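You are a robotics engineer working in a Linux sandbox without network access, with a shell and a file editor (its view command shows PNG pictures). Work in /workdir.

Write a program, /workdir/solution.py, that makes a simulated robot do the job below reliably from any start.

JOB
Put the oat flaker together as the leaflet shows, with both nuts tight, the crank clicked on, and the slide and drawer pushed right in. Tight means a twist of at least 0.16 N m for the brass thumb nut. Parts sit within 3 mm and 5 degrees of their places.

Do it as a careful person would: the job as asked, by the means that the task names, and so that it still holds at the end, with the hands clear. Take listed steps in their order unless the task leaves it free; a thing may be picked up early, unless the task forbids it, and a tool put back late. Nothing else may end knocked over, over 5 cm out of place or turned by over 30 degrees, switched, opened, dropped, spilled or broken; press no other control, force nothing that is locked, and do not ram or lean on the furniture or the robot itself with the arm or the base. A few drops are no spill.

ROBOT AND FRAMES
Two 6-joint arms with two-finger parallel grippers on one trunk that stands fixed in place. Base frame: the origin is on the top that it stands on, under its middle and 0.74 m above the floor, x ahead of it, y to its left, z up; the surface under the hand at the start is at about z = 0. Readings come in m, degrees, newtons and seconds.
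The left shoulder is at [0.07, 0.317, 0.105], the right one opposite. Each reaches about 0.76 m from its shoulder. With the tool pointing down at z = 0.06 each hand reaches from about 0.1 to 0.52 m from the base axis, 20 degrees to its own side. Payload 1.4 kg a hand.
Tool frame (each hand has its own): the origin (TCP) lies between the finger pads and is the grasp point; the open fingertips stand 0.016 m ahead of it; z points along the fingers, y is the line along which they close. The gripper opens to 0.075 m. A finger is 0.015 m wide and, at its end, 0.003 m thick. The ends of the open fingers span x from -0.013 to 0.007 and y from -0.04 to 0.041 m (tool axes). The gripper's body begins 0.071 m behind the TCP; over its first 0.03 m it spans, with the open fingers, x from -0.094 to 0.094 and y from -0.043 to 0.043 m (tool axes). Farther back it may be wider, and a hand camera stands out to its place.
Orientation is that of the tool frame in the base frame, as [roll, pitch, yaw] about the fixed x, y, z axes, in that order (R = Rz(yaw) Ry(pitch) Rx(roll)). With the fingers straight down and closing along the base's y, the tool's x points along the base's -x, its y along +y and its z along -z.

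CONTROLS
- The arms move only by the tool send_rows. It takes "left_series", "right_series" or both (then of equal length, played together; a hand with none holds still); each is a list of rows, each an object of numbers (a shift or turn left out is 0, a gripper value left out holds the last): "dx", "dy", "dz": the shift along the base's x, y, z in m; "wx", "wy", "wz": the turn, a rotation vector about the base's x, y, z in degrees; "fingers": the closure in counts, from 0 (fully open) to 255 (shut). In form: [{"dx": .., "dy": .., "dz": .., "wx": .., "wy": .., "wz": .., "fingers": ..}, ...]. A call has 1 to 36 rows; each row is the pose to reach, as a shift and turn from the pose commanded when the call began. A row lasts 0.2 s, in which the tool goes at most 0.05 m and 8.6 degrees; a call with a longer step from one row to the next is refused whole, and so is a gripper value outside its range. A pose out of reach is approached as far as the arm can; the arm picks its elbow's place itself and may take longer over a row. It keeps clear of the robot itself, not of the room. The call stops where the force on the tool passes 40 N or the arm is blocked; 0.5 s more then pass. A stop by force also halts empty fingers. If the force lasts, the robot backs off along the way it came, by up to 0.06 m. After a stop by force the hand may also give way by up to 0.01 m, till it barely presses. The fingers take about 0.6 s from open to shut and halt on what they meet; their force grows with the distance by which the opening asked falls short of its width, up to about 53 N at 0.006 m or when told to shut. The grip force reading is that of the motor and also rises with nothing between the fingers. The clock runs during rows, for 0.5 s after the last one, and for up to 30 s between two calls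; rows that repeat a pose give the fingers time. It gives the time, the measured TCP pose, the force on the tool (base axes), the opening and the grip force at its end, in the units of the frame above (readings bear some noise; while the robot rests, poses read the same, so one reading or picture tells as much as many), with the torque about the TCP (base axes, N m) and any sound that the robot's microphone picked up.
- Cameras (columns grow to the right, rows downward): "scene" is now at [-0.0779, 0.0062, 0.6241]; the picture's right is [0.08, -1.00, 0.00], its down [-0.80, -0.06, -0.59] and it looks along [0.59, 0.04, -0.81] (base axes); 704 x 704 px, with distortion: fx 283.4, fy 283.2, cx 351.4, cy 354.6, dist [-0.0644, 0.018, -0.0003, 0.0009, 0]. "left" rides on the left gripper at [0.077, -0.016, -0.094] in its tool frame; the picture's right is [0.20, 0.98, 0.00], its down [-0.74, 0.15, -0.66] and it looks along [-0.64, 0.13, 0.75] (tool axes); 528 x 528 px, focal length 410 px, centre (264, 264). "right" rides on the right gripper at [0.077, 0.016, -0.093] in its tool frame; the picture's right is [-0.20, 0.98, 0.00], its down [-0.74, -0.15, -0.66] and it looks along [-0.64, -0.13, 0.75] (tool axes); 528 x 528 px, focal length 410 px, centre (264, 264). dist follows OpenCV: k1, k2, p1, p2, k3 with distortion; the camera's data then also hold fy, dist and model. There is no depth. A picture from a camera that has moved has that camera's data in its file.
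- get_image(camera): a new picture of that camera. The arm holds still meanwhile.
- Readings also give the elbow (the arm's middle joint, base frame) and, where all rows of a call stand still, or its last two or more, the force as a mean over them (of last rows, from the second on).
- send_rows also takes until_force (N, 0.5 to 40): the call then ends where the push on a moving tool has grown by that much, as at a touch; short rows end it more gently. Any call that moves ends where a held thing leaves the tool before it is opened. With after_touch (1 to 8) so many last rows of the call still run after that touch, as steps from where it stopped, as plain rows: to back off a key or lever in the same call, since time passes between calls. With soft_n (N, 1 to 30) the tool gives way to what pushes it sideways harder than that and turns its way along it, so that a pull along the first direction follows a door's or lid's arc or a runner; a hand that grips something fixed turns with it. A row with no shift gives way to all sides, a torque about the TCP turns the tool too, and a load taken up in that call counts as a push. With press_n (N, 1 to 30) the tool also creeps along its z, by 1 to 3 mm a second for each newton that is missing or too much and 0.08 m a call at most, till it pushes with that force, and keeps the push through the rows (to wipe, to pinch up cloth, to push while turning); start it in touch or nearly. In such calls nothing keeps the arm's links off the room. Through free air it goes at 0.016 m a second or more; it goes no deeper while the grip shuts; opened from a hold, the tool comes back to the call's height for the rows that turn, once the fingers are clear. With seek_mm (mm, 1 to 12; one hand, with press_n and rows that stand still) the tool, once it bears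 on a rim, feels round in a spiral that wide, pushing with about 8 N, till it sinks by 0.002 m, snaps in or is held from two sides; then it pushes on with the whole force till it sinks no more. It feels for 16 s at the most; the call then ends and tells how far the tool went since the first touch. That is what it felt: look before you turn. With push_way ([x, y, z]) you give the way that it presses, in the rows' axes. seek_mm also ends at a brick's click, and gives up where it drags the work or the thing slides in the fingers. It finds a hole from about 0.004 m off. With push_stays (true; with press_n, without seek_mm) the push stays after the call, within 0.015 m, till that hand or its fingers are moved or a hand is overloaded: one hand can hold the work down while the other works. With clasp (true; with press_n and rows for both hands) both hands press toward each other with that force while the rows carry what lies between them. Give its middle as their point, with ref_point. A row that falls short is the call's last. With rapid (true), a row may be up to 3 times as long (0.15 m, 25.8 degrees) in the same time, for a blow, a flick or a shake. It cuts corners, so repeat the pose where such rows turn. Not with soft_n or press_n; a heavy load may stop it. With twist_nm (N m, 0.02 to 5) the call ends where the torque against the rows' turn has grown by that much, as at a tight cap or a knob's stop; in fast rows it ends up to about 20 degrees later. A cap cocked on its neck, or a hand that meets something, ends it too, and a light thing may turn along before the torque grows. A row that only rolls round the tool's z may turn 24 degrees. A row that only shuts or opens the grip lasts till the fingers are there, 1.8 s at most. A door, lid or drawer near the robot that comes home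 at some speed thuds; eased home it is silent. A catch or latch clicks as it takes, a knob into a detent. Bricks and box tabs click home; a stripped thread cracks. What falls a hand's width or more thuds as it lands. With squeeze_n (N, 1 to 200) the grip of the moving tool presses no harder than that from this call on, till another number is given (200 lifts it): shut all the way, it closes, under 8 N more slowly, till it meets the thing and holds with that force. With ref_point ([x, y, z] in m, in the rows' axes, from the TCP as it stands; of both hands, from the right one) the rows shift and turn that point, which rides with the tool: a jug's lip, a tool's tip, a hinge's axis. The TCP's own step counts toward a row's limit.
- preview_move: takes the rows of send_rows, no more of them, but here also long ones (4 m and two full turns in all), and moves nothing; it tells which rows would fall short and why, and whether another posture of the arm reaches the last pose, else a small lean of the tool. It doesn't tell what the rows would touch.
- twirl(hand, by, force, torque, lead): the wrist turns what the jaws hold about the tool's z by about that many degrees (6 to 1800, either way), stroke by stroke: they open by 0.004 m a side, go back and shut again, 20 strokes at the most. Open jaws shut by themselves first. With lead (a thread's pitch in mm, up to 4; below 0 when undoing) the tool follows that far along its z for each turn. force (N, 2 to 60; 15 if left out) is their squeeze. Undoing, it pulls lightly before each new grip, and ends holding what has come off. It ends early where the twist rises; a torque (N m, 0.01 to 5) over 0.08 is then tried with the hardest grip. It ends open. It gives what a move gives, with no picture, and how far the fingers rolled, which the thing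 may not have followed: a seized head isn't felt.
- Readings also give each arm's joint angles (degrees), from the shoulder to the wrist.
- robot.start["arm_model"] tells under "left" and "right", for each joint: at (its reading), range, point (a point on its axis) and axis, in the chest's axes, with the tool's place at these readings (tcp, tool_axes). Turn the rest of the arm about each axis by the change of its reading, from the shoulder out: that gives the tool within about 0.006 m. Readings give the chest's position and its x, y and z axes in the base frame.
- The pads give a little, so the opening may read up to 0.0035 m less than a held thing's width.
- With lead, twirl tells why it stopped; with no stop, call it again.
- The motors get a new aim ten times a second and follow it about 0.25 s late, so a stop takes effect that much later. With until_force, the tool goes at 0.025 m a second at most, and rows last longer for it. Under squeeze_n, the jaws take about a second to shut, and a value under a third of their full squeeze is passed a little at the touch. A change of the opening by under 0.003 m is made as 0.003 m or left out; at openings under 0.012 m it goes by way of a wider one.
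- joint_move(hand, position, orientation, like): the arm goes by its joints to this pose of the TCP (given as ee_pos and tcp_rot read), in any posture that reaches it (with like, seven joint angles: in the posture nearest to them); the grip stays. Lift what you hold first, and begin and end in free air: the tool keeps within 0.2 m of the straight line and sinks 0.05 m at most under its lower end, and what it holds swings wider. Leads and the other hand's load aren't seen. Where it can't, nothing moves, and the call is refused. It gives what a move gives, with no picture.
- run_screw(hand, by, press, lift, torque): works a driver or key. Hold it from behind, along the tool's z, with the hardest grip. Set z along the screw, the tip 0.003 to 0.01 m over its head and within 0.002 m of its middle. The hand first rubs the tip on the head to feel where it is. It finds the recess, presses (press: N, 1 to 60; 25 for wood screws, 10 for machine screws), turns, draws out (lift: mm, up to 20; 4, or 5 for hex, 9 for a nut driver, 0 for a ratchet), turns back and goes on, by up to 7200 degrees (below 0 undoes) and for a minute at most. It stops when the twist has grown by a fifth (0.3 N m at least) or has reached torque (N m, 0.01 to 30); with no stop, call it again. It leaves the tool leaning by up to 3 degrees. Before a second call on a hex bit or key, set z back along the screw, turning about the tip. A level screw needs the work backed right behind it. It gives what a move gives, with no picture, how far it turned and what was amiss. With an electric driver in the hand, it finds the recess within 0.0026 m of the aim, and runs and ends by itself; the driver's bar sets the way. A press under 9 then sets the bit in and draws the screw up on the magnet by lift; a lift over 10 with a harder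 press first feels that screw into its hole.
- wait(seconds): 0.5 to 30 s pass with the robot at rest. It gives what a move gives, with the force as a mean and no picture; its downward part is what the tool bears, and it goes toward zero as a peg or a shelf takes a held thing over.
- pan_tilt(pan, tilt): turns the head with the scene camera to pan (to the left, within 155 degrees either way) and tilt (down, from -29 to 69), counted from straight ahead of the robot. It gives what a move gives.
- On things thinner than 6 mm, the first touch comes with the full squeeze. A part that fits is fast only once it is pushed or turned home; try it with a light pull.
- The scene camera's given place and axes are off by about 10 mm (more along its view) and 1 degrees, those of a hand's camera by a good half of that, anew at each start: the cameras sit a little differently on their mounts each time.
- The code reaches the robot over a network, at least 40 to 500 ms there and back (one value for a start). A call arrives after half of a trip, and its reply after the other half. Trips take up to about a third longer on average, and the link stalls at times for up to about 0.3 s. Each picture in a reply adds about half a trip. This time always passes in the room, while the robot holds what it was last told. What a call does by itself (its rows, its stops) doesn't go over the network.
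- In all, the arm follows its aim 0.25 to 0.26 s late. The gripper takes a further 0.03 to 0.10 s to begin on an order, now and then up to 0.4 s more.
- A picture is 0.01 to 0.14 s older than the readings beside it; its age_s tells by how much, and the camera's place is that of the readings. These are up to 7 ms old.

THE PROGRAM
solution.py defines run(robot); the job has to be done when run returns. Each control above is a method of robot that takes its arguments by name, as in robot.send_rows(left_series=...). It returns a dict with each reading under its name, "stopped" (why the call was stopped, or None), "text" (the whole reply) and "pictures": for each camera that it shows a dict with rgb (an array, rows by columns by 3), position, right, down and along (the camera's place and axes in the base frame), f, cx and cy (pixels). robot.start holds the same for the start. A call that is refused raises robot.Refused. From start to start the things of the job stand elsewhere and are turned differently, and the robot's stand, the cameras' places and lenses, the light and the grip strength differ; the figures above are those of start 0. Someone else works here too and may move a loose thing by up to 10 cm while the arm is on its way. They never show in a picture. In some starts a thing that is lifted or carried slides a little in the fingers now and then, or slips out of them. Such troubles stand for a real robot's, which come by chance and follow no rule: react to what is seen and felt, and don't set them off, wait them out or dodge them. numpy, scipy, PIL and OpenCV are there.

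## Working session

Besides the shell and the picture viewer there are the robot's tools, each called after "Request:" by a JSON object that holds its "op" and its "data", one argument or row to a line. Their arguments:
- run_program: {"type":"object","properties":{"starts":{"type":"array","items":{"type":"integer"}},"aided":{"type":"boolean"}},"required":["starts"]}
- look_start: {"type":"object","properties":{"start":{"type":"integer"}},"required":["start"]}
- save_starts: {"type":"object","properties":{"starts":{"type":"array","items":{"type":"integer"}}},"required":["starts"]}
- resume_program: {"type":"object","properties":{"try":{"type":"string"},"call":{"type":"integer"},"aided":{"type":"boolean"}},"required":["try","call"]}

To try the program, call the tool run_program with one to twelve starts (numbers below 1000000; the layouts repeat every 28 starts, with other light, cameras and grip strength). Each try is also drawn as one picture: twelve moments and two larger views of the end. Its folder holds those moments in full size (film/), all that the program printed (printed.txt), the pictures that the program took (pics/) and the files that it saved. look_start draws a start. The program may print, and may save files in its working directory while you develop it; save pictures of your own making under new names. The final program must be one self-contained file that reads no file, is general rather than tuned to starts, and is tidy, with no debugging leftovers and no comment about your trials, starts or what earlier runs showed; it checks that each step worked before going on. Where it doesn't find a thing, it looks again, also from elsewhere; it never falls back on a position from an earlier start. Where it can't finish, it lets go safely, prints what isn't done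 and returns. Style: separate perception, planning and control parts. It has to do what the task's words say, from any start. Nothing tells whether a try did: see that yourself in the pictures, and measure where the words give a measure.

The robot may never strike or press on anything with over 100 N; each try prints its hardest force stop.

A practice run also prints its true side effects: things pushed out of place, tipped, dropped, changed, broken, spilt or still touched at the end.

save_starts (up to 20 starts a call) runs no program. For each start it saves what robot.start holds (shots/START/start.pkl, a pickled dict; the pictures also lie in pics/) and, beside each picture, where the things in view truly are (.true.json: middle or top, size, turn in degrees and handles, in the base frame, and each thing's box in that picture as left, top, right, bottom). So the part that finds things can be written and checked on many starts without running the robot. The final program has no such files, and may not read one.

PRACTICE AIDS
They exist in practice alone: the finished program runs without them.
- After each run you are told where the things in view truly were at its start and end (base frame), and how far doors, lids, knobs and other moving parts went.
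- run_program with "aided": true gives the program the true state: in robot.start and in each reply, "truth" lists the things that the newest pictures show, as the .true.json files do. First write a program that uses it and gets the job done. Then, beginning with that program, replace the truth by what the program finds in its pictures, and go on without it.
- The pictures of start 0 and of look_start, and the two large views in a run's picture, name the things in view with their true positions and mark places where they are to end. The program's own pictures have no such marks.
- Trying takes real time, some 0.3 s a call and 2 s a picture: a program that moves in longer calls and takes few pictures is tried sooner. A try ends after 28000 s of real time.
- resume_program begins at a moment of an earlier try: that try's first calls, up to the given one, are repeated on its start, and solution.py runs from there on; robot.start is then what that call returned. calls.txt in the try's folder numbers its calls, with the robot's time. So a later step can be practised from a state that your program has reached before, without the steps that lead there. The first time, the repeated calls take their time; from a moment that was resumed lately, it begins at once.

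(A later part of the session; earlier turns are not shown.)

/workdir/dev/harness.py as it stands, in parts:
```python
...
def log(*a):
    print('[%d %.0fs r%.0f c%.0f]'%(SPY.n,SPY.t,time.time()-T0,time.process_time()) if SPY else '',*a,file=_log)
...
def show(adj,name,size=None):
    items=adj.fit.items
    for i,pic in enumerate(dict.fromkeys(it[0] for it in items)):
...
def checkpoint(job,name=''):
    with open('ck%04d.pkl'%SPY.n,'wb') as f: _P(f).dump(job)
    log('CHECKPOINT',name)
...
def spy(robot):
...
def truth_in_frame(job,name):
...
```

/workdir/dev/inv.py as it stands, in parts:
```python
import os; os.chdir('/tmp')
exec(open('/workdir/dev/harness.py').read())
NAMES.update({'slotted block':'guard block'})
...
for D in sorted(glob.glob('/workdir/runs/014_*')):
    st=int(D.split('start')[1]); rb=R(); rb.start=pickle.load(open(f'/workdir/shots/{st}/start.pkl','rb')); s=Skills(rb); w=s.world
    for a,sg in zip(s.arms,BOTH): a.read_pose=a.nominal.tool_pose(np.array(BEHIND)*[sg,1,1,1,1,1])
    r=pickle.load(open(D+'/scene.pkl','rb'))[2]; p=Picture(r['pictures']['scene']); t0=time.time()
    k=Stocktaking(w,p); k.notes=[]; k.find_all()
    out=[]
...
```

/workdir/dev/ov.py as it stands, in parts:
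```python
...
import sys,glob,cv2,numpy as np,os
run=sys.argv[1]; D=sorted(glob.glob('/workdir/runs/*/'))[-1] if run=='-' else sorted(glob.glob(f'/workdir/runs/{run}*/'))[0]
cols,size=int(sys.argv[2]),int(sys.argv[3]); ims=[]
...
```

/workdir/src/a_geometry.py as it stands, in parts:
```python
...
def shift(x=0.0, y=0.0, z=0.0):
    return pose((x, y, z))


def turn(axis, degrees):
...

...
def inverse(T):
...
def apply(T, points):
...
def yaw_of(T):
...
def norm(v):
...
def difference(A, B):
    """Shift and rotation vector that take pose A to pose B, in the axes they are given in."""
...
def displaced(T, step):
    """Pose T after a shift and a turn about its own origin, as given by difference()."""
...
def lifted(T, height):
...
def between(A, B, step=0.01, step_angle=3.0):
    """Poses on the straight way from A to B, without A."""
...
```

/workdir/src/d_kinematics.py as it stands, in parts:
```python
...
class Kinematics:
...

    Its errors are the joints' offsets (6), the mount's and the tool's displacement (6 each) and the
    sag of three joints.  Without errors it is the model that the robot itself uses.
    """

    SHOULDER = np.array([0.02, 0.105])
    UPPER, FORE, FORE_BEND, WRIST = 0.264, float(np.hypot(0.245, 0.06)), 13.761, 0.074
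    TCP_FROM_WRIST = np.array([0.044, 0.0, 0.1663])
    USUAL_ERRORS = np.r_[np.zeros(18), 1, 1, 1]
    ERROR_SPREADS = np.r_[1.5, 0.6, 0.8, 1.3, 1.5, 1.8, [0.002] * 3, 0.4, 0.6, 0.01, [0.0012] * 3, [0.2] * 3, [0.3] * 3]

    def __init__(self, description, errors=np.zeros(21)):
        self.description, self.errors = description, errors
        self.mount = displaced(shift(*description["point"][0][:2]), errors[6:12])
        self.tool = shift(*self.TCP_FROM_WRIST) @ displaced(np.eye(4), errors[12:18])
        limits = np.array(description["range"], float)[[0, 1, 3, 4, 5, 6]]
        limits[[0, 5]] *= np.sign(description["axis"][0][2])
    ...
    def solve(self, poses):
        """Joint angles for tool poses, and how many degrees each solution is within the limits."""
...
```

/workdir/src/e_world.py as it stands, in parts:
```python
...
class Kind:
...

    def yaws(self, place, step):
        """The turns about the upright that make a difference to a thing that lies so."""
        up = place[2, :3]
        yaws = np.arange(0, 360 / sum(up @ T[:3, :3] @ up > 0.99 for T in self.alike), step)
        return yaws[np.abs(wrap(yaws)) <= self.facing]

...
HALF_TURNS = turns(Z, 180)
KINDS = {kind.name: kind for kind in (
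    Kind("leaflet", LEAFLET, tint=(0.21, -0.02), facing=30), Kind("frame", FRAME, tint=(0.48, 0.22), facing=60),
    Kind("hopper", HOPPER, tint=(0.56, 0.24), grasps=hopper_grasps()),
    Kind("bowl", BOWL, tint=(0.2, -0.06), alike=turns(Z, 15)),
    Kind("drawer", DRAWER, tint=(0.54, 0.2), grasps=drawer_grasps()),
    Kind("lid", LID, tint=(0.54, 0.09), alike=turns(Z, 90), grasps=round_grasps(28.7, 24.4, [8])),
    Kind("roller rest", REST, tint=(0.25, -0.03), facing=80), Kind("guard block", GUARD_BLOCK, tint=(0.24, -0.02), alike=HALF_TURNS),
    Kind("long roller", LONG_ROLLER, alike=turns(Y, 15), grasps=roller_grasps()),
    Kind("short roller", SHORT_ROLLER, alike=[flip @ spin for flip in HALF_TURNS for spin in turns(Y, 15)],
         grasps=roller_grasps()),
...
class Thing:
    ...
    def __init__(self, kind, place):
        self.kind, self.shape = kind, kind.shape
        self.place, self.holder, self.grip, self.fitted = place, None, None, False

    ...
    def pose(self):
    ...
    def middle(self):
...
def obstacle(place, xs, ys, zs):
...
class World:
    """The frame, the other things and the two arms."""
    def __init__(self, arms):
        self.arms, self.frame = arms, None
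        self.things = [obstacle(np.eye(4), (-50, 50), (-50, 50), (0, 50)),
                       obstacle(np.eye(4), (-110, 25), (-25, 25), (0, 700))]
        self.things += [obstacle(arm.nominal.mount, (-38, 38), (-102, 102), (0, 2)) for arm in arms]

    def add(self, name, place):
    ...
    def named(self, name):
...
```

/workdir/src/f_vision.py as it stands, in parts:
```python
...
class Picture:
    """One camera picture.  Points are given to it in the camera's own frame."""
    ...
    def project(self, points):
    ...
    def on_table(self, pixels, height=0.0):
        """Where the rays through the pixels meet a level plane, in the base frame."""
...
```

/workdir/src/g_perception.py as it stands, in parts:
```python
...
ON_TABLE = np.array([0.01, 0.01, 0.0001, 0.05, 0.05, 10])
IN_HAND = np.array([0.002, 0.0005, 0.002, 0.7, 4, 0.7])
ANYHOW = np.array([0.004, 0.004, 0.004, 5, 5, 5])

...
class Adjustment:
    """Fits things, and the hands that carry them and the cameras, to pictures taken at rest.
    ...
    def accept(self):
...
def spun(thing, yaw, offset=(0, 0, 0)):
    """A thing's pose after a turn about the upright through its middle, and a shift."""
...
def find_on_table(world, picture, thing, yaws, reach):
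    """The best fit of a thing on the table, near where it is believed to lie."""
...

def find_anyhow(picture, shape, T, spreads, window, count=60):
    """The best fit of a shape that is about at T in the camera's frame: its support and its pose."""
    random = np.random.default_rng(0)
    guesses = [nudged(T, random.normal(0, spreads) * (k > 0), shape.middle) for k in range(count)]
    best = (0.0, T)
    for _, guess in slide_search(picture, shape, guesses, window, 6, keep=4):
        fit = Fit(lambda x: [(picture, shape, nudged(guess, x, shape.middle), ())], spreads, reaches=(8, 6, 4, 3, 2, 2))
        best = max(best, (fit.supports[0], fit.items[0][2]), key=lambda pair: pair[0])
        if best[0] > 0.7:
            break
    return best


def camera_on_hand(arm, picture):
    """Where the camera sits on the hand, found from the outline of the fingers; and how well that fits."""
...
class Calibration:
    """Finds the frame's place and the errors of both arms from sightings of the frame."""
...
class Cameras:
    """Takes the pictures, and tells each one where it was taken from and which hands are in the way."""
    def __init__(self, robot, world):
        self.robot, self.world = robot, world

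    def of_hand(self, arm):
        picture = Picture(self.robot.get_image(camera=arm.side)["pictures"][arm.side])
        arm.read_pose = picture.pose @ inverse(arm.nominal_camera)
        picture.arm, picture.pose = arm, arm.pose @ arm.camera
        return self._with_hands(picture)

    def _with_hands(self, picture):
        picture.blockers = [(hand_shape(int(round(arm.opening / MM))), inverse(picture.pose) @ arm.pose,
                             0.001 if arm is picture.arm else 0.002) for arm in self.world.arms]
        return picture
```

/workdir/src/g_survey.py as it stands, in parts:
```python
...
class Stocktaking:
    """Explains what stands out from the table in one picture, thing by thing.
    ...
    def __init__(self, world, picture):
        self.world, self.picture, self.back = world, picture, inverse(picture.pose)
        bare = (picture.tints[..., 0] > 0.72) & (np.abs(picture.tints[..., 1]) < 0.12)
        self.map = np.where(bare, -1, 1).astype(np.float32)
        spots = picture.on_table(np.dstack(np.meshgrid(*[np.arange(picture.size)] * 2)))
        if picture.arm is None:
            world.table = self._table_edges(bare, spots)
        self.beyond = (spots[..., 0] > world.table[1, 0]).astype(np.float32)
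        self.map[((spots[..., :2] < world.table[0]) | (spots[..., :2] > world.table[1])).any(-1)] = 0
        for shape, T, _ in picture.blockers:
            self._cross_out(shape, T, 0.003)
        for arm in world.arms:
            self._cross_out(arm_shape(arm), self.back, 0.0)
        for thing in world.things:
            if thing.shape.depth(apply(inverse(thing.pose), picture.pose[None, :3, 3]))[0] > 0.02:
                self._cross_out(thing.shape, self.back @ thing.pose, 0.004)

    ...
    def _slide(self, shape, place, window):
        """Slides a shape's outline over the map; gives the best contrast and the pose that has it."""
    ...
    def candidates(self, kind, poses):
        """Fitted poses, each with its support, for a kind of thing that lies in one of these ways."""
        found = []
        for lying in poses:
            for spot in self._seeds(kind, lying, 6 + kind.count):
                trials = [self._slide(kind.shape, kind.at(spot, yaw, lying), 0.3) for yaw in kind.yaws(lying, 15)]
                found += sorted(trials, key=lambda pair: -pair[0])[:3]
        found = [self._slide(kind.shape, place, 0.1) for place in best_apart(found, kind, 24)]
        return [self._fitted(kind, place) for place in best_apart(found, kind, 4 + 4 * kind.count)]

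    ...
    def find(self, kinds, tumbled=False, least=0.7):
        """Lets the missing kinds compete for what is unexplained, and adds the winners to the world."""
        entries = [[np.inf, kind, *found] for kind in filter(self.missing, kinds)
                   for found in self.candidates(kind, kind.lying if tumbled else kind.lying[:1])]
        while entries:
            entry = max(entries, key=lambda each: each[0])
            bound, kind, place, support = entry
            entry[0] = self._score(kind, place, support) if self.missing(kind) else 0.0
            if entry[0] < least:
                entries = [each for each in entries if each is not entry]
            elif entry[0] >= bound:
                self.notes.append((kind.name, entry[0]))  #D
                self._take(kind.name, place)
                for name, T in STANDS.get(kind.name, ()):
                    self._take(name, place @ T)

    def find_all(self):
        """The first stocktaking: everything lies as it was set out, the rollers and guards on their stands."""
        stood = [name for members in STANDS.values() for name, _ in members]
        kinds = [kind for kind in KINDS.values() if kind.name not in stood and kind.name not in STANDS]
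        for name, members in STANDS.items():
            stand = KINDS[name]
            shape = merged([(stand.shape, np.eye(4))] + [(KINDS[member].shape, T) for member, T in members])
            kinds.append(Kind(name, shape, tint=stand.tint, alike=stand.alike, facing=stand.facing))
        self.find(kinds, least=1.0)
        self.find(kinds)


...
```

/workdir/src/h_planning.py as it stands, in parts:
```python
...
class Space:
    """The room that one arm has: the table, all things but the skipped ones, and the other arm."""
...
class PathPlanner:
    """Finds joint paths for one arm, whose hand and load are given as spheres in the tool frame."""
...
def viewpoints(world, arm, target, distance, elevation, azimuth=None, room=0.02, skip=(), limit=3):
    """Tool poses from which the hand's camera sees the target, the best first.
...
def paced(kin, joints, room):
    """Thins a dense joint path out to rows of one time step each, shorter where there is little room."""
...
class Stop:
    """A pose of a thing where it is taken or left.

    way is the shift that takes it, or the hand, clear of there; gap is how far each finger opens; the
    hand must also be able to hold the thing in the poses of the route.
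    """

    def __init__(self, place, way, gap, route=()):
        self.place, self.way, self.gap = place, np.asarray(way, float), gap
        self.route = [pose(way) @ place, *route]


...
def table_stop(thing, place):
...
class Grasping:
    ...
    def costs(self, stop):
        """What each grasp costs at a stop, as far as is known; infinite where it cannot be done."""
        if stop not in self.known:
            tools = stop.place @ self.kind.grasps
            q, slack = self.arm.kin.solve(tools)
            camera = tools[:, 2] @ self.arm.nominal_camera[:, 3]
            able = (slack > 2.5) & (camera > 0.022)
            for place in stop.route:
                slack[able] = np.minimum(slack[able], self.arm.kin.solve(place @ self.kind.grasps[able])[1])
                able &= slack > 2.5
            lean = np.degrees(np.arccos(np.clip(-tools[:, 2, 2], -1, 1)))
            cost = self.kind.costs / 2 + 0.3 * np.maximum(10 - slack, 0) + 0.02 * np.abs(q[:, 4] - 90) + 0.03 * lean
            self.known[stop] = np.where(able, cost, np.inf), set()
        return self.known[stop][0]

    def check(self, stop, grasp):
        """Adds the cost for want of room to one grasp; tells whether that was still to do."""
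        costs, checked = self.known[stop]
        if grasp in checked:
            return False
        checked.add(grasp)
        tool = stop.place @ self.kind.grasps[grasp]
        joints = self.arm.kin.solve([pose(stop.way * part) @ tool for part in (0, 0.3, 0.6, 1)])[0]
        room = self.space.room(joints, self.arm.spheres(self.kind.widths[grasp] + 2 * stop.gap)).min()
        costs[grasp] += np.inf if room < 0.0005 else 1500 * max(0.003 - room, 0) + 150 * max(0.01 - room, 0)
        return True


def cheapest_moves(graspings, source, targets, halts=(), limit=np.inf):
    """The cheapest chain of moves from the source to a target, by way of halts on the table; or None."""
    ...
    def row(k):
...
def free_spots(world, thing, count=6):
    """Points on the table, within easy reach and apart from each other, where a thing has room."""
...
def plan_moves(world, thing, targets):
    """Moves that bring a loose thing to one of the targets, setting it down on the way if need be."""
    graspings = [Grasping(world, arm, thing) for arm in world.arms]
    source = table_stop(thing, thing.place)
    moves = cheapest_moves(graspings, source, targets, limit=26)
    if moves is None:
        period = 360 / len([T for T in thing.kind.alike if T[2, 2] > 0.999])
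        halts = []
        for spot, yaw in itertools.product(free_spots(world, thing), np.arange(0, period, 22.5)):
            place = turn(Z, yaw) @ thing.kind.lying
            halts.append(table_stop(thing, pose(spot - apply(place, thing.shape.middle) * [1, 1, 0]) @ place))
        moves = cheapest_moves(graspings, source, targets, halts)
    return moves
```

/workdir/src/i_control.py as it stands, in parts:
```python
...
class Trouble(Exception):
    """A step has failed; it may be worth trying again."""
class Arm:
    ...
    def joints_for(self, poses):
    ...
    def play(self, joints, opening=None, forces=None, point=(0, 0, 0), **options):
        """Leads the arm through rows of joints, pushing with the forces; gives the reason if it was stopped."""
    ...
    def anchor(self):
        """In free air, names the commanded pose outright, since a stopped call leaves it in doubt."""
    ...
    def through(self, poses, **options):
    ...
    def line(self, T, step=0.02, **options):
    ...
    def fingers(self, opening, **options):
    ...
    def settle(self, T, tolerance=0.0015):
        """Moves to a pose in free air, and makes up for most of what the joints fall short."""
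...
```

```bash
cd /workdir && python - <<'E'
p='src/g_survey.py'; s=open(p).read()
s=s.replace('''        self.find(kinds, least=1.0)
        self.find(kinds)
''','''        for least in (1.1, 1.0, 0.85, 0.7):
            self.find(kinds, least=least)
''')
open(p,'w').write(s)
E
python dev/inv.py 1 7 5 9
```

```text
0 4.3s  | bowl 1.00
13 6.0s hopper 23 -180 | leaflet 1.09 bush 1.09 roller rest 1.08 bowl 0.94 drawer 0.86
16 5.3s bush 12 13; hopper 16 -179 | bowl 1.10 bush 0.96 bush 0.76
17 4.2s  | bowl 0.94
2 4.9s  | bowl 0.97 leaflet 0.96
21 5.6s hopper 17 178; crank 9 -90 | bowl 1.07
25 4.5s hopper 13 180 | leaflet 1.07 bowl 0.95
4 5.3s  | bowl 0.93 leaflet 0.88
7 5.1s  | bush 0.98 bowl 0.72
9 5.2s  | leaflet 1.01 bowl 0.96
```

```bash
cd /workdir && python - <<'E'
p='src/d_kinematics.py'; s=open(p).read()
s=s.replace("USUAL_ERRORS = np.r_[np.zeros(18), 1, 1, 1]","USUAL_ERRORS = np.r_[0, 0.2, 0.2, 0.7, 0, 0, np.zeros(4), -0.5, 0, -0.0004, 0, -0.0004, np.zeros(3), 1, 1, 1]")
open(p,'w').write(s)

p='src/g_perception.py'; s=open(p).read()
s=s.replace('''IN_HAND = np.array([0.002, 0.0005, 0.002, 0.7, 4, 0.7])
''','''AS_GRASPED = np.array([0.0005, 0.0001, 0.0005, 0.12, 0.15, 0.12])
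IN_HAND = np.array([0.004, 0.0005, 0.004, 0.7, 6, 0.7])
''')
s=s.replace('''        self.robot, self.world = robot, world

    def of_hand''','''        self.robot, self.world = robot, world
        self.head_error = np.eye(4)

    def of_head(self, pan=0):
        self.robot.pan_tilt(pan=pan, tilt=54)
        picture = Picture(self.robot.get_image(camera="scene")["pictures"]["scene"])
        picture.pose = picture.pose @ self.head_error
        return self._with_hands(picture)

    def align_head(self, picture):
        """Learns from the frame how the head's camera sits, and puts right what was placed by its picture."""
        frame, spreads = self.world.frame, np.array([0.002, 0.002, 0.004, 0.25, 0.25, 0.25])
        believed = inverse(picture.pose) @ frame.place
        support, seen = find_anyhow(picture, FRAME, believed, 2 * spreads, 25, 10)
        if support < 0.5:
            return
        fit = Fit(lambda x: [(picture, FRAME, displaced(np.eye(4), x) @ believed, ())], spreads,
                  difference(np.eye(4), seen @ inverse(believed)))
        self.head_error = inverse(displaced(np.eye(4), fit.x))
        back, picture.pose = inverse(picture.pose), picture.pose @ self.head_error
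        for thing in self.world.things:
            if thing.kind.name in KINDS and thing is not frame:
                spot = picture.on_table(picture.project(apply(back, thing.middle)), thing.middle[2])
                thing.place = spun(thing, yaw_of(picture.pose @ back), spot - thing.middle)

    def of_hand''')
s=s.replace('''def find_anyhow(''','''def find_in_hand(world, pictures, thing, anchors=()):
    """Fits a held thing, which stays as it was grasped unless the pictures clearly show otherwise."""
    thing.grip = thing.grasped
    best = Adjustment(world, pictures, {thing: AS_GRASPED}, anchors)
    slipped = Adjustment(world, pictures, {thing: IN_HAND}, anchors, reaches=(24, 12, 8, 6, 4, 3, 2, 2))
    if slipped.support[thing] > best.support[thing] + 0.1:
        best, thing.grasped = slipped, slipped.grips[thing]
    best.accept()
    return best


def find_in_seat(world, picture, thing, seat):
    """The best fit of a part that was let go somewhere on the way into its seat."""
    trials = []
    for short in np.arange(0, seat.depth + 0.002, 0.004)[:8]:
        thing.place = pose(-short * seat.inward) @ seat.place
        trials.append(Adjustment(world, [picture], {thing: ANYHOW / 4}, [world.frame], reaches=(10, 6, 4, 3, 2, 2)))
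    return max(trials, key=lambda trial: trial.support[thing])


def find_anyhow(''')
open(p,'w').write(s)

p='src/e_world.py'; s=open(p).read()
s=s.replace("self.place, self.holder, self.grip, self.fitted = place, None, None, False","self.place, self.fitted = place, False\n        self.holder = self.grip = self.grasped = None")
s=s.replace("self.arms, self.frame = arms, None","self.arms, self.frame, self.table = arms, None, None")
open(p,'w').write(s)

p='src/h_planning.py'; s=open(p).read()
s=s.replace('''    way is the shift that takes it, or the hand, clear of there; gap is how far each finger opens; the
    hand must also be able to hold the thing in the poses of the route.
    """

    def __init__(self, place, way, gap, route=()):
        self.place, self.way, self.gap = place, np.asarray(way, float), gap
        self.route = [pose(way) @ place, *route]
''','''    way is the shift that takes the open hand clear of there, and gap is how far each finger opens.
    The route lists poses that the thing passes through in the hand, the farthest first.
    """

    def __init__(self, place, way, gap, route=None):
        self.place, self.way, self.gap = place, np.asarray(way, float), gap
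        self.route = route or [pose(way) @ place]
''')
s=s.replace('''            for place in stop.route:
                slack''','''            for place in stop.route + [pose(stop.way) @ stop.place]:
                slack''')
s=s.replace('''        room = self.space.room(joints, self.arm.spheres(self.kind.widths[grasp] + 2 * stop.gap)).min()
''','''        room = self.space.room(joints, self.arm.spheres(self.kind.widths[grasp] + 2 * stop.gap)).min()
        if room > 0 and len(stop.route) > 1:
            joints = self.arm.kin.solve(np.array(stop.route) @ self.kind.grasps[grasp])[0]
            room = min(room, self.space.room(joints, self.arm.spheres(self.kind.widths[grasp])).min())
''')
a=s.index("        period = 360 / len([T for T in thing.kind.alike if T[2, 2] > 0.999])"); b=s.index("        moves = cheapest_moves(graspings, source, targets, halts)")
s=s[:a]+'''        halts = [table_stop(thing, thing.kind.at(spot, yaw, lying)) for spot in free_spots(world, thing)
                 for lying in thing.kind.lying[:1] for yaw in thing.kind.yaws(lying, 22.5)]
'''+s[b:]
open(p,'w').write(s)
E
cat > src/h_seats.py <<'E'
# =====================================================================================
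# Planning: the places of the parts in the flaker, and the ways into them
# =====================================================================================


class Seat(Stop):
    """The place of a part, given in the frame's axes and in millimetres, and the way into it.

    The part goes in by the depth along inward.  The entry lists shifts, and turns about its leading edge,
    from the pose in which that edge is at the mouth: the first hovers over it and the last is well in.
    """

    def __init__(self, frame, origin, alike, inward, depth, edge, entry, way=(0, 0, 30), gap=3):
        self.axes, self.edge = frame[:3, :3], apply(frame, np.add(origin, edge) * MM)
        self.inward, self.depth, self.entry = self.axes @ inward, depth * MM, np.array(entry, float)
        self.place = frame @ pose(np.array(origin) * MM) @ alike
        hover = self.at(self.entry[0])
        route = [pose(-0.012 * self.inward) @ hover, self.at(self.entry[1]), self.at(self.entry[-1])]
        super().__init__(self.place, self.axes @ way * MM, gap * MM, route)

    def at(self, row):
        moved = self.edge + self.axes @ row[:3] * MM - self.depth * self.inward
        return pose(moved) @ turn(self.axes @ row[3:], 1.0) @ pose(-self.edge) @ self.place

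    def short(self, place, goal=None):
        """How much farther a part in this pose has to go in, to be home or as deep as in the goal pose."""
        edge = apply(inverse(self.place), self.edge)
        return (apply(self.place if goal is None else goal, edge) - apply(place, edge)) @ self.inward


def tilted_entry(inward, side, tilt, offset=2.5, deep=9.0):
    """Dips one edge in, off the middle, sweeps it to the side where it belongs, and sets the part straight."""
    rows = [(-1, -3.5, 1), (-1, 0, 1), (-1, 2.5, 1), (-0.4, 3, 1), (0.4, 3.3, 1), (1.2, 3.6, 1),
            (1.2, 0.67 * deep, 0.8), (1.2, 0.9 * deep, 0.5), (0.8, deep, 0.3)]
    return [np.r_[side * sweep * offset + inward * into, np.cross(side, inward) * tilt * part] for sweep, into, part in rows]


def straight_entry(inward, deep):
    return [np.r_[inward * into, 0, 0, 0] for into in (-3.5, 0, deep / 2, deep)]


def bush_seats(frame, end, side):
    return [Seat(frame, (end * SLOT_X, side * STUD_Y, SLOT_FLOOR), alike, -Z, CHEEK_TOP - SLOT_FLOOR, 8 * end * X,
                 tilted_entry(-Z, end * X, 9)) for alike in HALF_TURNS]


def roller_seats(frame, end, kind):
    return [Seat(frame, (end * SLOT_X, 0, SLOT_FLOOR + 9.6), alike, -Z, 17, -4 * Z, straight_entry(-Z, 10), gap=2)
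            for alike in kind.alike]
E
cat > src/j_skills.py <<'E'
# =====================================================================================
# Control: travelling and looking
# =====================================================================================


ASIDE, BEHIND = (80, -25, 105, 60, 90, 0), (135, 20, 60, 80, 90, 0)


class Motion:
    """Takes the arms through free air."""

    def __init__(self, robot):
        self.robot = robot
        self.left, self.right = self.arms = Arm(robot, "left"), Arm(robot, "right")
        self.world = World(self.arms)
        self.margin, self.busy = 0.04, set()

    def carried_spheres(self, arm, opening=None):
        spheres, load = arm.spheres(max(arm.opening, opening or 0)), self.world.load(arm)
        spheres = spheres[(spheres[:, 3] > 0.0055) | (spheres[:, 2] > 0.012) | (np.abs(spheres[:, 2]) < 0.003)]
        if load is None:
            return spheres
        return np.vstack([spheres, np.c_[apply(load.grip, load.shape.spheres[:, :3]), load.shape.spheres[:, 3]]])

    def path(self, arm, joints, opening=None):
        planner = PathPlanner(Space(self.world, arm), self.carried_spheres(arm, opening))
        for margin in (self.margin, self.margin / 2):
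            rows = planner.path(arm.aim, joints, margin)
            if rows is not None:
                return paced(arm.kin, rows, planner.room(rows))
        return None

    def travel_joints(self, arm, joints, opening=None):
        rows = self.path(arm, joints, opening)
        if rows is None:
            raise Trouble("no free way for the %s arm" % arm.side)
        arm.bias, arm.trim = arm.bias + 0.25 * arm.trim, np.zeros(6)
        stopped = arm.play(rows, opening)
        if stopped:
            raise Trouble("the %s arm was stopped: %s" % (arm.side, stopped))
        if arm.adrift:
            arm.anchor()

    def travel(self, arm, T, opening=None):
        """Takes a hand to a pose; the other arm makes room unless it has a part to play."""
        other = self.world.other(arm)
        if other not in self.busy:
            self.park(other)
        if norm(difference(arm.goal, T) * [1, 1, 1, 0.003, 0.003, 0.003]) > 0.12:
            arm.correction = np.zeros(6)
        self.travel_joints(arm, arm.joints_for([T])[0], opening)

    def park(self, arm, postures=(ASIDE, BEHIND)):
        """Folds an arm away into the first of the postures, unless it is in one of them."""
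        postures = [np.array(posture, float) * [1 if arm is self.left else -1, 1, 1, 1, 1, 1] for posture in postures]
        if all(np.abs(arm.aim - joints).max() > 3 for joints in postures):
            arm.correction = np.zeros(6)
            self.travel_joints(arm, postures[0])

    def rise(self):
        """Draws both hands up and back from where they begin, before anything is known of the table."""
        for arm in self.arms:
            arm.play(np.linspace(arm.aim, np.r_[arm.aim[0], ASIDE[1:]], 12)[1:], Arm.FULL_OPENING)
            self.park(arm, [BEHIND])

    def nearer_arms(self, point):
        return sorted(self.arms, key=lambda arm: norm(arm.kin.mount[:3, 3] - point))


class Looking(Motion):
    """Brings the cameras to bear on things."""

    def __init__(self, robot):
        super().__init__(robot)
        self.cameras = Cameras(robot, self.world)

    def look(self, arm, target, distance, elevation, azimuth=None, skip=()):
        """A picture of the target by a hand's camera, or None if that hand has no view of it."""
        opening = None if self.world.load(arm) else Arm.FULL_OPENING
        for T in viewpoints(self.world, arm, target, distance, elevation, azimuth, self.margin, skip):
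            try:
                self.travel(arm, T, opening)
            except Trouble:
                continue
            return self.cameras.of_hand(arm)
        return None

    def overview(self, pan=0):
        for arm in self.arms:
            self.park(arm, [BEHIND])
        return self.cameras.of_head(pan)

    def survey(self):
        """Finds out what stands where, and how the arms and the cameras differ from their readings."""
        self.rise()
        for pan in (0, 25, -25):
            picture = self.overview(pan)
            Stocktaking(self.world, picture).find_all()
            if all(self.world.named(kind.name) for kind in KINDS.values()):
                break
        if not self.world.named("frame"):
            raise Trouble("the frame is not to be seen")
        self.world.frame = self.world.named("frame")[0]
        self.world.things.append(obstacle(shift(self.world.table[1, 0]), (40, 100), (-900, 900), (0, 900)))
        self.calibrate()
        self.cameras.align_head(picture)

    def calibrate(self):
        """Looks at the frame from several sides with each hand, to learn where the hands truly are."""
        calibration, frame = Calibration(self.world), self.world.frame
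        for arm, side in zip(self.arms, BOTH):
            self.margin, mounted = 0.045, 0.0
            for distance, elevation, azimuth in ((0.26, 35, 45), (0.2, 25, 80), (0.2, 55, 120), (0.2, 15, 15),
                                                 (0.3, 55, 70), (0.17, 25, 45), (0.2, 50, 0)):
                picture = self.look(arm, apply(frame.place, [0, 0, 0.09]), distance, elevation, -side * azimuth, [frame])
                if picture is None:
                    continue
                if mounted < 0.85:
                    mounted, arm.camera = max((mounted, arm.camera), camera_on_hand(arm, picture), key=lambda p: p[0])
                    picture = self.cameras.of_hand(arm)
                spreads = np.array([0.008] * 3 + [2.5] * 3)
                support, T = find_anyhow(picture, FRAME, inverse(picture.pose) @ frame.place, spreads, 90)
                if support > 0.55:
                    calibration.add(arm, T)
                    self.margin = 0.035
            if len(calibration.sightings[arm]) < 3:
                raise Trouble("the %s hand cannot make out the frame" % arm.side)
        self.margin = 0.02

    def locate(self, thing, reach=0.03):
        """Looks at a loose thing from nearby, and fixes its pose and those of its neighbours."""
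        for arm in self.nearer_arms(thing.middle):
            picture = self.look(arm, thing.middle, 0.14 + 1.5 * thing.shape.radius, 50, skip=[thing])
            if picture is None:
                continue
            found = find_on_table(self.world, picture, thing, thing.kind.yaws(thing.place, 7.5, 180), reach)
            if found: show(found, "locate " + thing.kind.name)  #D
            if found and found.support[thing] > 0.5:
                found.accept()
                self.refresh_near(picture, thing)
                return True
        return False

    def refresh_near(self, picture, thing):
        for other in self.world.things:
            loose = other.kind.name in KINDS and other is not self.world.frame and not other.fitted and not other.holder
            if loose and other is not thing and norm(other.middle - thing.middle) < other.shape.radius + 0.15:
                found = Adjustment(self.world, [picture], {other: ON_TABLE}, reaches=(24, 10, 5, 3, 2, 2))
                if found.support[other] > 0.55 and found.count[other] > 40:
                    other.place = found.poses[other]

    def search(self, kind):
        """Looks for things of a kind that are unaccounted for: from the head, then behind what stands tall."""
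        count = len(self.world.named(kind.name))
        picture = self.overview()
        Stocktaking(self.world, picture).find([kind], tumbled=True, least=0.85)
        tall = [thing for thing in self.world.things if thing.kind.name in KINDS and 0.04 < thing.top < 0.26]
        for thing in sorted(tall, key=lambda each: -each.top):
            spot = picture.on_table(picture.project(apply(inverse(picture.pose), thing.middle * [1, 1, 0] + Z * thing.top)))
            for arm in self.nearer_arms(spot):
                if len(self.world.named(kind.name)) > count:
                    return
                view = self.look(arm, spot + 0.01 * Z, 0.25, 65)
                if view is not None:
                    Stocktaking(self.world, view).find([kind], tumbled=True, least=0.85)

    def sight(self, thing, anchored=True):
        """Fixes where a held thing is in the hand and, near the flaker, where the hand is."""
        anchors = [self.world.frame] if anchored else []
        seen = find_in_hand(self.world, [self.cameras.of_hand(thing.holder)], thing, anchors)
        show(seen, "sight")  #D
        return seen.support[thing]
E
cat > src/k_handling.py <<'E'
# =====================================================================================
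# Control: picking up, putting down and putting in
# =====================================================================================


class Handling(Looking):
    """What the two arms can do with one part at a time."""

    def pick(self, thing, move):
        arm, kind = move.arm, thing.kind
        grasp, width = kind.grasps[move.grasp], kind.widths[move.grasp]
        self.travel(arm, pose(move.source.way) @ thing.pose @ grasp, width + 2 * move.source.gap)
        found = Adjustment(self.world, [self.cameras.of_hand(arm)], {thing: ON_TABLE}, reaches=(24, 10, 5, 3, 2, 2))
        show(found, "before grasp")  #D
        if found.support[thing] < 0.4:
            raise Trouble("the %s is no longer where it lay" % kind.name)
        found.accept()
        arm.settle(pose(move.source.way / 2) @ thing.pose @ grasp)
        arm.settle(thing.pose @ grasp)
        arm.fingers(0, squeeze_n=50)
        miss = difference(np.eye(4), inverse(arm.pose) @ thing.pose @ grasp)
        log("closed", arm.opening * 1e3, width * 1e3, miss * U, arm.force)  #D
        if not -0.004 < arm.opening - width < 0.002:
            self.withdraw(arm, move.source)
            raise Trouble("the fingers missed the %s" % kind.name)
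        thing.holder = arm
        thing.grip = thing.grasped = displaced(np.eye(4), miss * [1, 0, 1, 0, 1, 0]) @ inverse(grasp)
        arm.line(pose(move.source.way) @ arm.goal)
        self.sight(thing, anchored=False)

    def withdraw(self, arm, stop):
        arm.fingers(arm.opening + 2 * stop.gap + 0.001)
        arm.line(pose(stop.way) @ arm.goal)

    def let_go(self, thing, stop):
        arm, thing.place, thing.holder = thing.holder, thing.pose, None
        self.withdraw(arm, stop)

    def put_down(self, thing, stop):
        arm = thing.holder
        self.travel(arm, stop.route[0] @ inverse(thing.grip))
        arm.line(lifted(stop.place, -0.002) @ inverse(thing.grip), step=0.01)
        self.let_go(thing, stop)
        thing.place = stop.place

    def fetch(self, thing, seats):
        """Takes a loose thing in a grasp that suits one of the seats; gives that seat."""
        for _ in range(5):
            if not self.locate(thing):
                raise Trouble("the %s is not where it lay" % thing.kind.name)
            moves = plan_moves(self.world, thing, seats)
            if moves is None:
                raise Trouble("no hand can take the %s to its place" % thing.kind.name)
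            log("moves", thing.kind.name, thing.middle * 1e3, [(m.arm.side, m.grasp, (m.target.place @ thing.kind.grasps[m.grasp])[:3, 2], m.target.place[:2, 3] * 1e3) for m in moves])  #D
            self.pick(thing, moves[0])
            if len(moves) == 1:
                return moves[0].target
            self.put_down(thing, moves[0].target)
        raise Trouble("the %s does not come to lie as needed" % thing.kind.name)

    def lead(self, thing, places, **options):
        """Leads a held thing through poses."""
        stopped = thing.holder.through([place @ inverse(thing.grip) for place in places], **options)
        if stopped:
            raise Trouble("the %s was stopped: %s" % (thing.kind.name, stopped))

    def enter(self, thing, seat):
        """Gets a held part started in its seat, trying round about where it stays on the rim."""
        arm, random = thing.holder, np.random.default_rng(0)
        self.travel(arm, seat.route[0] @ inverse(thing.grip))
        self.sight(thing)
        for attempt in range(12):
            aside = pose(np.cross(seat.inward, random.normal(0, min(attempt, 5) * 0.0002, 3)))
            places = [aside @ seat.at(row) for row in seat.entry]
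            arm.settle(places[0] @ inverse(thing.grip))
            self.sight(thing)
            log("hover", difference(places[0], thing.pose) * U)  #D
            self.lead(thing, places[1:])
            short = seat.short(thing.pose, places[-1])
            log("entered", attempt, "short %.1f" % (short * 1e3), difference(places[-1], thing.pose) * U, arm.force)  #D
            if short < 0.4 * seat.short(places[1], places[-1]):
                return
            self.lead(thing, [places[-3], places[0]])
        raise Trouble("the %s does not go in" % thing.kind.name)

    def sink(self, thing, seat):
        """Takes a part that has entered its seat home, rocking it where it sticks."""
        arm, beyond = thing.holder, pose(0.002 * seat.inward) @ seat.place
        for rocking in (0, 1.5, 3, 3, 4, 4):
            start = pose(-seat.short(thing.pose) * seat.inward) @ seat.place
            places = between(start, beyond, 0.005)
            if rocking:
                goal = pose(min(0.008, seat.short(start, beyond)) * seat.inward) @ start
                places = [displaced(goal, np.r_[0, 0, 0, sign * rocking * axis]) for axis in seat.axes.T for sign in BOTH] + [goal]
            self.lead(thing, places)
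            log("sunk", rocking, "short %.1f" % (seat.short(thing.pose) * 1e3), difference(seat.place, thing.pose) * U, arm.force)  #D
            if seat.short(thing.pose) < 0.0012:
                break
        self.lead(thing, [pose(-seat.short(thing.pose) * seat.inward) @ seat.place])

    def inspect(self, thing, seat, arm):
        found = find_in_seat(self.world, self.cameras.of_hand(arm), thing, seat)
        show(found, "inspect")  #D
        found.accept()
        log("error", thing.kind.name, difference(seat.place, thing.place) * U, truth_in_frame(self, thing.kind.name))  #D
        thing.place, thing.fitted = seat.place, True
E
python - <<'E'
p='/workdir/src/e_world.py'; s=open(p).read()
s=s.replace("def yaws(self, place, step):","def yaws(self, place, step, most=180):").replace("<= self.facing]","<= most]")
open(p,'w').write(s)
p='/workdir/src/g_survey.py'; s=open(p).read()
s=s.replace("for yaw in kind.yaws(lying, 15)]","for yaw in kind.yaws(lying, 15, 180 if self.world.frame else kind.facing)]").replace("trials = [self._slide(kind.shape, kind.at(spot, yaw, lying), 0.3) for yaw in kind.yaws(lying, 15, 180 if self.world.frame else kind.facing)]","yaws = kind.yaws(lying, 15, 180 if self.world.frame else kind.facing)\n                trials = [self._slide(kind.shape, kind.at(spot, yaw, lying), 0.3) for yaw in yaws]")
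s=s.replace("self.notes.append((kind.name, entry[0]))  #D","log('found', kind.name, round(entry[0], 2), apply(place, kind.shape.middle) * 1e3) if self.world.frame or entry[0] < 1 else 0  #D").replace("        if picture.arm is None:\n","        if world.table is None:\n")
open(p,'w').write(s)
p='/workdir/src/j_skills.py'; s=open(p).read()
s=s.replace("thing.kind.yaws(thing.place, 7.5, 180)","thing.kind.yaws(thing.place, 7.5)")
open(p,'w').write(s)
E
cat > dev/exp1.py <<'E'
exec(open('/workdir/dev/harness.py').read())
def next_loose(s,name):
    if not s.world.loose(name): s.search(KINDS[name])
    return min(s.world.loose(name),key=lambda t:norm(t.middle-s.world.frame.middle))
def put_in(s,name,seats):
    th=next_loose(s,name); seat=s.fetch(th,seats); a=th.holder
    s.enter(th,seat); s.sink(th,seat); s.let_go(th,seat); s.inspect(th,seat,a); checkpoint(s,name)
def run(robot):
    robot=spy(robot); s=Handling(robot); w=s.world
    try:
        s.survey(); log('frame',w.frame.place[:2,3]*1e3,yaw_of(w.frame.place)); checkpoint(s,'calibrated'); F=w.frame.place
        for end in BOTH:
            for side in BOTH: put_in(s,'bush',bush_seats(F,end,side))
        put_in(s,'short roller',roller_seats(F,1,KINDS['short roller']))
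        put_in(s,'long roller',roller_seats(F,-1,KINDS['long roller']))
    except Exception: log(traceback.format_exc())
E
cat > dev/logs.py <<'E'
"""logs.py run regex [width]: matching log lines of all starts of a run"""
import sys,glob,re
run=sys.argv[1]
if run=='-': run=sorted(glob.glob('/workdir/runs/*/'))[-1].split('/')[-2][:3]
for D in sorted(glob.glob(f'/workdir/runs/{run}*/')):
    print('==',D.split('/')[-2])
    for l in open(D+'log.txt'):
        if re.search(sys.argv[2],l): print(re.sub(r' r\d+ c\d+\]',']',re.sub(r' +',' ',l.rstrip())).replace('array(','').replace('[ ','[')[:int(sys.argv[3]) if len(sys.argv)>3 else 150])
E
sed -i 's/Skills(rb)/Handling(rb)/; s/k.notes=\[\]; //' dev/inv.py; cd /tmp && python -c "exec(open('/workdir/dev/harness.py').read())"
```

```text
(no output)
```

Request:
{"op": "run_program", "data": {
  "starts": [0,7,13,16,21],
  "aided": true
}}

```text
start 0: the program ran to its end; ended at 231 s after 149 calls; force stops 0; side effects: none; picture: runs/015_start0/film.png
truly, at the start (base frame, m): bronze bush middle [0.239, 0.005, 0.011], turned -32.0 degrees; bronze bush middle [0.336, 0.433, 0.011], turned -167.0 degrees; bronze bush middle [0.25, 0.19, 0.011], turned -81.0 degrees; bronze bush middle [0.273, 0.601, 0.011], turned -26.0 degrees; long roller middle [0.386, 0.261, 0.024], turned -168.0 degrees; short roller middle [0.446, 0.28, 0.024], turned 12.0 degrees; clear guard middle [0.22, 0.431, 0.035], turned -99.0 degrees; bearing clamp middle [0.472, 0.466, 0.012], turned -42.0 degrees; clear guard middle [0.267, 0.423, 0.035], turned -99.0 degrees; bearing clamp middle [0.296, 0.317, 0.012], turned 73.0 degrees; oat hopper middle [0.539, 0.021, 0.056], turned -166.0 degrees; feed slide middle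 [0.234, -0.181, 0.009], turned 147.0 degrees; hopper lid middle [0.536, -0.271, 0.02], turned -86.0 degrees; flake drawer middle [0.227, -0.362, 0.029], turned 21.0 degrees; brass thumb nut middle [0.119, -0.019, 0.008], turned 84.0 degrees; brass thumb nut middle [0.139, -0.115, 0.008], turned 13.0 degrees
truly, at the end (base frame, m): bronze bush middle [0.366, 0.101, 0.119], turned 90.0 degrees; bronze bush middle [0.334, 0.101, 0.119], turned -90.0 degrees; bronze bush middle [0.365, -0.001, 0.119], turned -91.0 degrees; bronze bush middle [0.367, 0.544, 0.011], turned -31.0 degrees; long roller middle [0.386, 0.261, 0.024], turned -168.0 degrees; short roller middle [0.446, 0.28, 0.024], turned 12.0 degrees; clear guard middle [0.22, 0.431, 0.035], turned -99.0 degrees; bearing clamp middle [0.472, 0.466, 0.012], turned -42.0 degrees; clear guard middle [0.267, 0.423, 0.035], turned -99.0 degrees; bearing clamp middle [0.296, 0.317, 0.012], turned 73.0 degrees; oat hopper middle [0.539, 0.021, 0.056], turned -166.0 degrees; feed slide middle [0.234, -0.181, 0.009], turned 147.0 degrees; hopper lid middle [0.536, -0.271, 0.02], turned -86.0 degrees; flake drawer middle [0.227, -0.362, 0.029], turned 21.0 degrees; brass thumb nut middle [0.119, -0.019, 0.008], turned 84.0 degrees; brass thumb nut middle [0.139, -0.115, 0.008], turned 13.0 degrees

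start 7: the program ran to its end; ended at 151 s after 75 calls; force stops 0; side effects: none; picture: runs/015_start7/film.png
truly, at the start (base frame, m): bronze bush middle [0.098, 0.179, 0.011], turned 100.0 degrees; bronze bush middle [0.566, -0.071, 0.011], turned 136.0 degrees; bronze bush middle [0.476, -0.144, 0.011], turned -36.0 degrees; bronze bush middle [0.179, 0.03, 0.011], turned -70.0 degrees; long roller middle [0.406, 0.099, 0.024], turned 155.0 degrees; short roller middle [0.465, 0.079, 0.024], turned -25.0 degrees; clear guard middle [0.28, 0.26, 0.035], turned -66.0 degrees; bearing clamp middle [0.446, 0.295, 0.012], turned -116.0 degrees; clear guard middle [0.324, 0.28, 0.035], turned -66.0 degrees; bearing clamp middle [0.188, 0.142, 0.012], turned -34.0 degrees; oat hopper middle [0.573, -0.315, 0.056], turned -139.0 degrees; feed slide middle [0.3, -0.378, 0.009], turned -65.0 degrees; hopper lid middle [0.464, -0.536, 0.02], turned -58.0 degrees; flake drawer middle [0.193, -0.555, 0.029], turned 34.0 degrees; brass thumb nut middle [0.246, -0.184, 0.008], turned -26.0 degrees; brass thumb nut middle [0.277, -0.256, 0.008], turned 108.0 degrees
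truly, at the end (base frame, m): bronze bush middle [0.098, 0.179, 0.011], turned 100.0 degrees; bronze bush middle [0.566, -0.071, 0.011], turned 136.0 degrees; bronze bush middle [0.366, -0.049, 0.119], turned -90.0 degrees; bronze bush middle [0.096, 0.049, 0.011], turned -71.0 degrees; long roller middle [0.406, 0.099, 0.024], turned 155.0 degrees; short roller middle [0.465, 0.079, 0.024], turned -25.0 degrees; clear guard middle [0.28, 0.26, 0.035], turned -66.0 degrees; bearing clamp middle [0.446, 0.295, 0.012], turned -116.0 degrees; clear guard middle [0.324, 0.28, 0.035], turned -66.0 degrees; bearing clamp middle [0.188, 0.142, 0.012], turned -34.0 degrees; oat hopper middle [0.573, -0.315, 0.056], turned -139.0 degrees; feed slide middle [0.3, -0.378, 0.009], turned -65.0 degrees; hopper lid middle [0.464, -0.536, 0.02], turned -58.0 degrees; flake drawer middle [0.193, -0.555, 0.029], turned 34.0 degrees; brass thumb nut middle [0.246, -0.184, 0.008], turned -26.0 degrees; brass thumb nut middle [0.277, -0.256, 0.008], turned 108.0 degrees

start 13: the program ran to its end; ended at 113 s after 50 calls; force stops 0; side effects: none; picture: runs/015_start13/film.png
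truly, at the start (base frame, m): bronze bush middle [0.219, 0.042, 0.011], turned 91.0 degrees; bronze bush middle [0.295, 0.146, 0.011], turned -124.0 degrees; bronze bush middle [0.273, 0.378, 0.011], turned 135.0 degrees; bronze bush middle [0.443, -0.021, 0.011], turned -45.0 degrees; long roller middle [0.432, 0.161, 0.024], turned -180.0 degrees; short roller middle [0.494, 0.167, 0.024], turned 0.0 degrees; clear guard middle [0.19, 0.23, 0.035], turned -121.0 degrees; bearing clamp middle [0.337, 0.287, 0.012], turned 112.0 degrees; clear guard middle [0.231, 0.205, 0.035], turned -121.0 degrees; bearing clamp middle [0.4, 0.358, 0.012], turned 110.0 degrees; oat hopper middle [0.495, -0.298, 0.056], turned -173.0 degrees; feed slide middle [0.197, -0.317, 0.009], turned -57.0 degrees; hopper lid middle [0.437, -0.522, 0.02], turned -17.0 degrees; flake drawer middle [0.139, -0.477, 0.029], turned 83.0 degrees; brass thumb nut middle [0.214, -0.157, 0.008], turned -56.0 degrees; brass thumb nut middle [0.156, -0.238, 0.008], turned -135.0 degrees
truly, at the end (base frame, m): bronze bush middle [0.219, 0.042, 0.011], turned 91.0 degrees; bronze bush middle [0.295, 0.146, 0.011], turned -124.0 degrees; bronze bush middle [0.273, 0.378, 0.011], turned 135.0 degrees; bronze bush middle [0.443, -0.021, 0.011], turned -46.0 degrees; long roller middle [0.432, 0.161, 0.024], turned -180.0 degrees; short roller middle [0.494, 0.167, 0.024], turned 0.0 degrees; clear guard middle [0.19, 0.23, 0.035], turned -121.0 degrees; bearing clamp middle [0.337, 0.287, 0.012], turned 112.0 degrees; clear guard middle [0.231, 0.205, 0.035], turned -121.0 degrees; bearing clamp middle [0.4, 0.358, 0.012], turned 110.0 degrees; oat hopper middle [0.495, -0.298, 0.056], turned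 -173.0 degrees; feed slide middle [0.197, -0.317, 0.009], turned -57.0 degrees; hopper lid middle [0.437, -0.522, 0.02], turned -17.0 degrees; flake drawer middle [0.139, -0.477, 0.029], turned 83.0 degrees; brass thumb nut middle [0.214, -0.157, 0.008], turned -56.0 degrees; brass thumb nut middle [0.156, -0.238, 0.008], turned -135.0 degrees

start 16: the program ran to its end; ended at 283 s after 163 calls; force stops 0; side effects: none; picture: runs/015_start16/film.png
truly, at the start (base frame, m): bronze bush middle [0.162, 0.149, 0.011], turned 32.0 degrees; bronze bush middle [0.254, 0.206, 0.011], turned -108.0 degrees; bronze bush middle [0.468, 0.038, 0.011], turned 79.0 degrees; bronze bush middle [0.457, 0.405, 0.011], turned -159.0 degrees; long roller middle [0.434, 0.17, 0.024], turned -169.0 degrees; short roller middle [0.494, 0.188, 0.024], turned 11.0 degrees; clear guard middle [0.354, 0.324, 0.035], turned -90.0 degrees; bearing clamp middle [0.259, 0.35, 0.012], turned 135.0 degrees; clear guard middle [0.402, 0.324, 0.035], turned -90.0 degrees; oat hopper middle [0.461, -0.175, 0.056], turned -173.0 degrees; feed slide middle [0.321, -0.31, 0.009], turned 51.0 degrees; hopper lid middle [0.563, -0.343, 0.02], turned -79.0 degrees; flake drawer middle [0.283, -0.439, 0.029], turned -98.0 degrees; brass thumb nut middle [0.191, -0.179, 0.008], turned 128.0 degrees; brass thumb nut middle [0.164, -0.232, 0.008], turned -99.0 degrees; flaker crank middle [0.307, -0.202, 0.01], turned 3.0 degrees
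truly, at the end (base frame, m): bronze bush middle [0.365, -0.051, 0.119], turned -90.0 degrees; bronze bush middle [0.366, 0.051, 0.119], turned -90.0 degrees; bronze bush middle [0.469, 0.038, 0.011], turned 76.0 degrees; bronze bush middle [0.335, 0.051, 0.119], turned 90.0 degrees; long roller middle [0.434, 0.17, 0.024], turned -169.0 degrees; short roller middle [0.494, 0.188, 0.024], turned 11.0 degrees; bearing clamp middle [0.259, 0.35, 0.012], turned 135.0 degrees; bearing clamp middle [0.247, 0.439, 0.012], turned -9.0 degrees; oat hopper middle [0.461, -0.175, 0.056], turned -173.0 degrees; feed slide middle [0.321, -0.31, 0.009], turned 51.0 degrees; hopper lid middle [0.563, -0.343, 0.02], turned -79.0 degrees; flake drawer middle [0.283, -0.439, 0.029], turned -98.0 degrees; brass thumb nut middle [0.191, -0.179, 0.008], turned 128.0 degrees; brass thumb nut middle [0.164, -0.232, 0.008], turned -99.0 degrees; flaker crank middle [0.307, -0.202, 0.01], turned 3.0 degrees; roller rest middle [0.463, 0.182, 0.012], turned -79.0 degrees

start 21: the program ran to its end; ended at 352 s after 186 calls; force stops 0; side effects: flaker bush4 is still touched; picture: runs/015_start21/film.png
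truly, at the start (base frame, m): bronze bush middle [0.487, -0.014, 0.011], turned -85.0 degrees; bronze bush middle [0.24, 0.11, 0.011], turned 73.0 degrees; bronze bush middle [0.417, 0.467, 0.011], turned 54.0 degrees; long roller middle [0.432, 0.24, 0.024], turned 163.0 degrees; short roller middle [0.494, 0.228, 0.024], turned -17.0 degrees; clear guard middle [0.246, 0.376, 0.035], turned -60.0 degrees; bearing clamp middle [0.251, 0.516, 0.012], turned 118.0 degrees; clear guard middle [0.287, 0.4, 0.035], turned -60.0 degrees; bearing clamp middle [0.267, 0.193, 0.012], turned -168.0 degrees; oat hopper middle [0.545, -0.133, 0.056], turned -166.0 degrees; feed slide middle [0.329, -0.277, 0.009], turned 106.0 degrees; hopper lid middle [0.592, -0.349, 0.02], turned -12.0 degrees; flake drawer middle [0.23, -0.41, 0.029], turned -67.0 degrees; brass thumb nut middle [0.163, -0.032, 0.008], turned -28.0 degrees; brass thumb nut middle [0.191, -0.159, 0.008], turned -112.0 degrees; flaker crank middle [0.281, -0.168, 0.01], turned -25.0 degrees
truly, at the end (base frame, m): bronze bush middle [0.365, 0.051, 0.119], turned 89.0 degrees; bronze bush middle [0.365, -0.051, 0.119], turned 89.0 degrees; bronze bush middle [0.332, 0.049, 0.146], turned 91.0 degrees; long roller middle [0.432, 0.24, 0.024], turned 163.0 degrees; short roller middle [0.494, 0.228, 0.024], turned -17.0 degrees; clear guard middle [0.246, 0.376, 0.035], turned -60.0 degrees; bearing clamp middle [0.251, 0.516, 0.012], turned 118.0 degrees; clear guard middle [0.287, 0.4, 0.035], turned -60.0 degrees; bearing clamp middle [0.267, 0.193, 0.012], turned -168.0 degrees; oat hopper middle [0.545, -0.133, 0.056], turned -166.0 degrees; feed slide middle [0.329, -0.277, 0.009], turned 106.0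 degrees; hopper lid middle [0.592, -0.349, 0.02], turned -12.0 degrees; flake drawer middle [0.23, -0.41, 0.029], turned -67.0 degrees; brass thumb nut middle [0.163, -0.032, 0.008], turned -28.0 degrees; brass thumb nut middle [0.191, -0.159, 0.008], turned -112.0 degrees; flaker crank middle [0.281, -0.168, 0.01], turned -25.0 degrees
```

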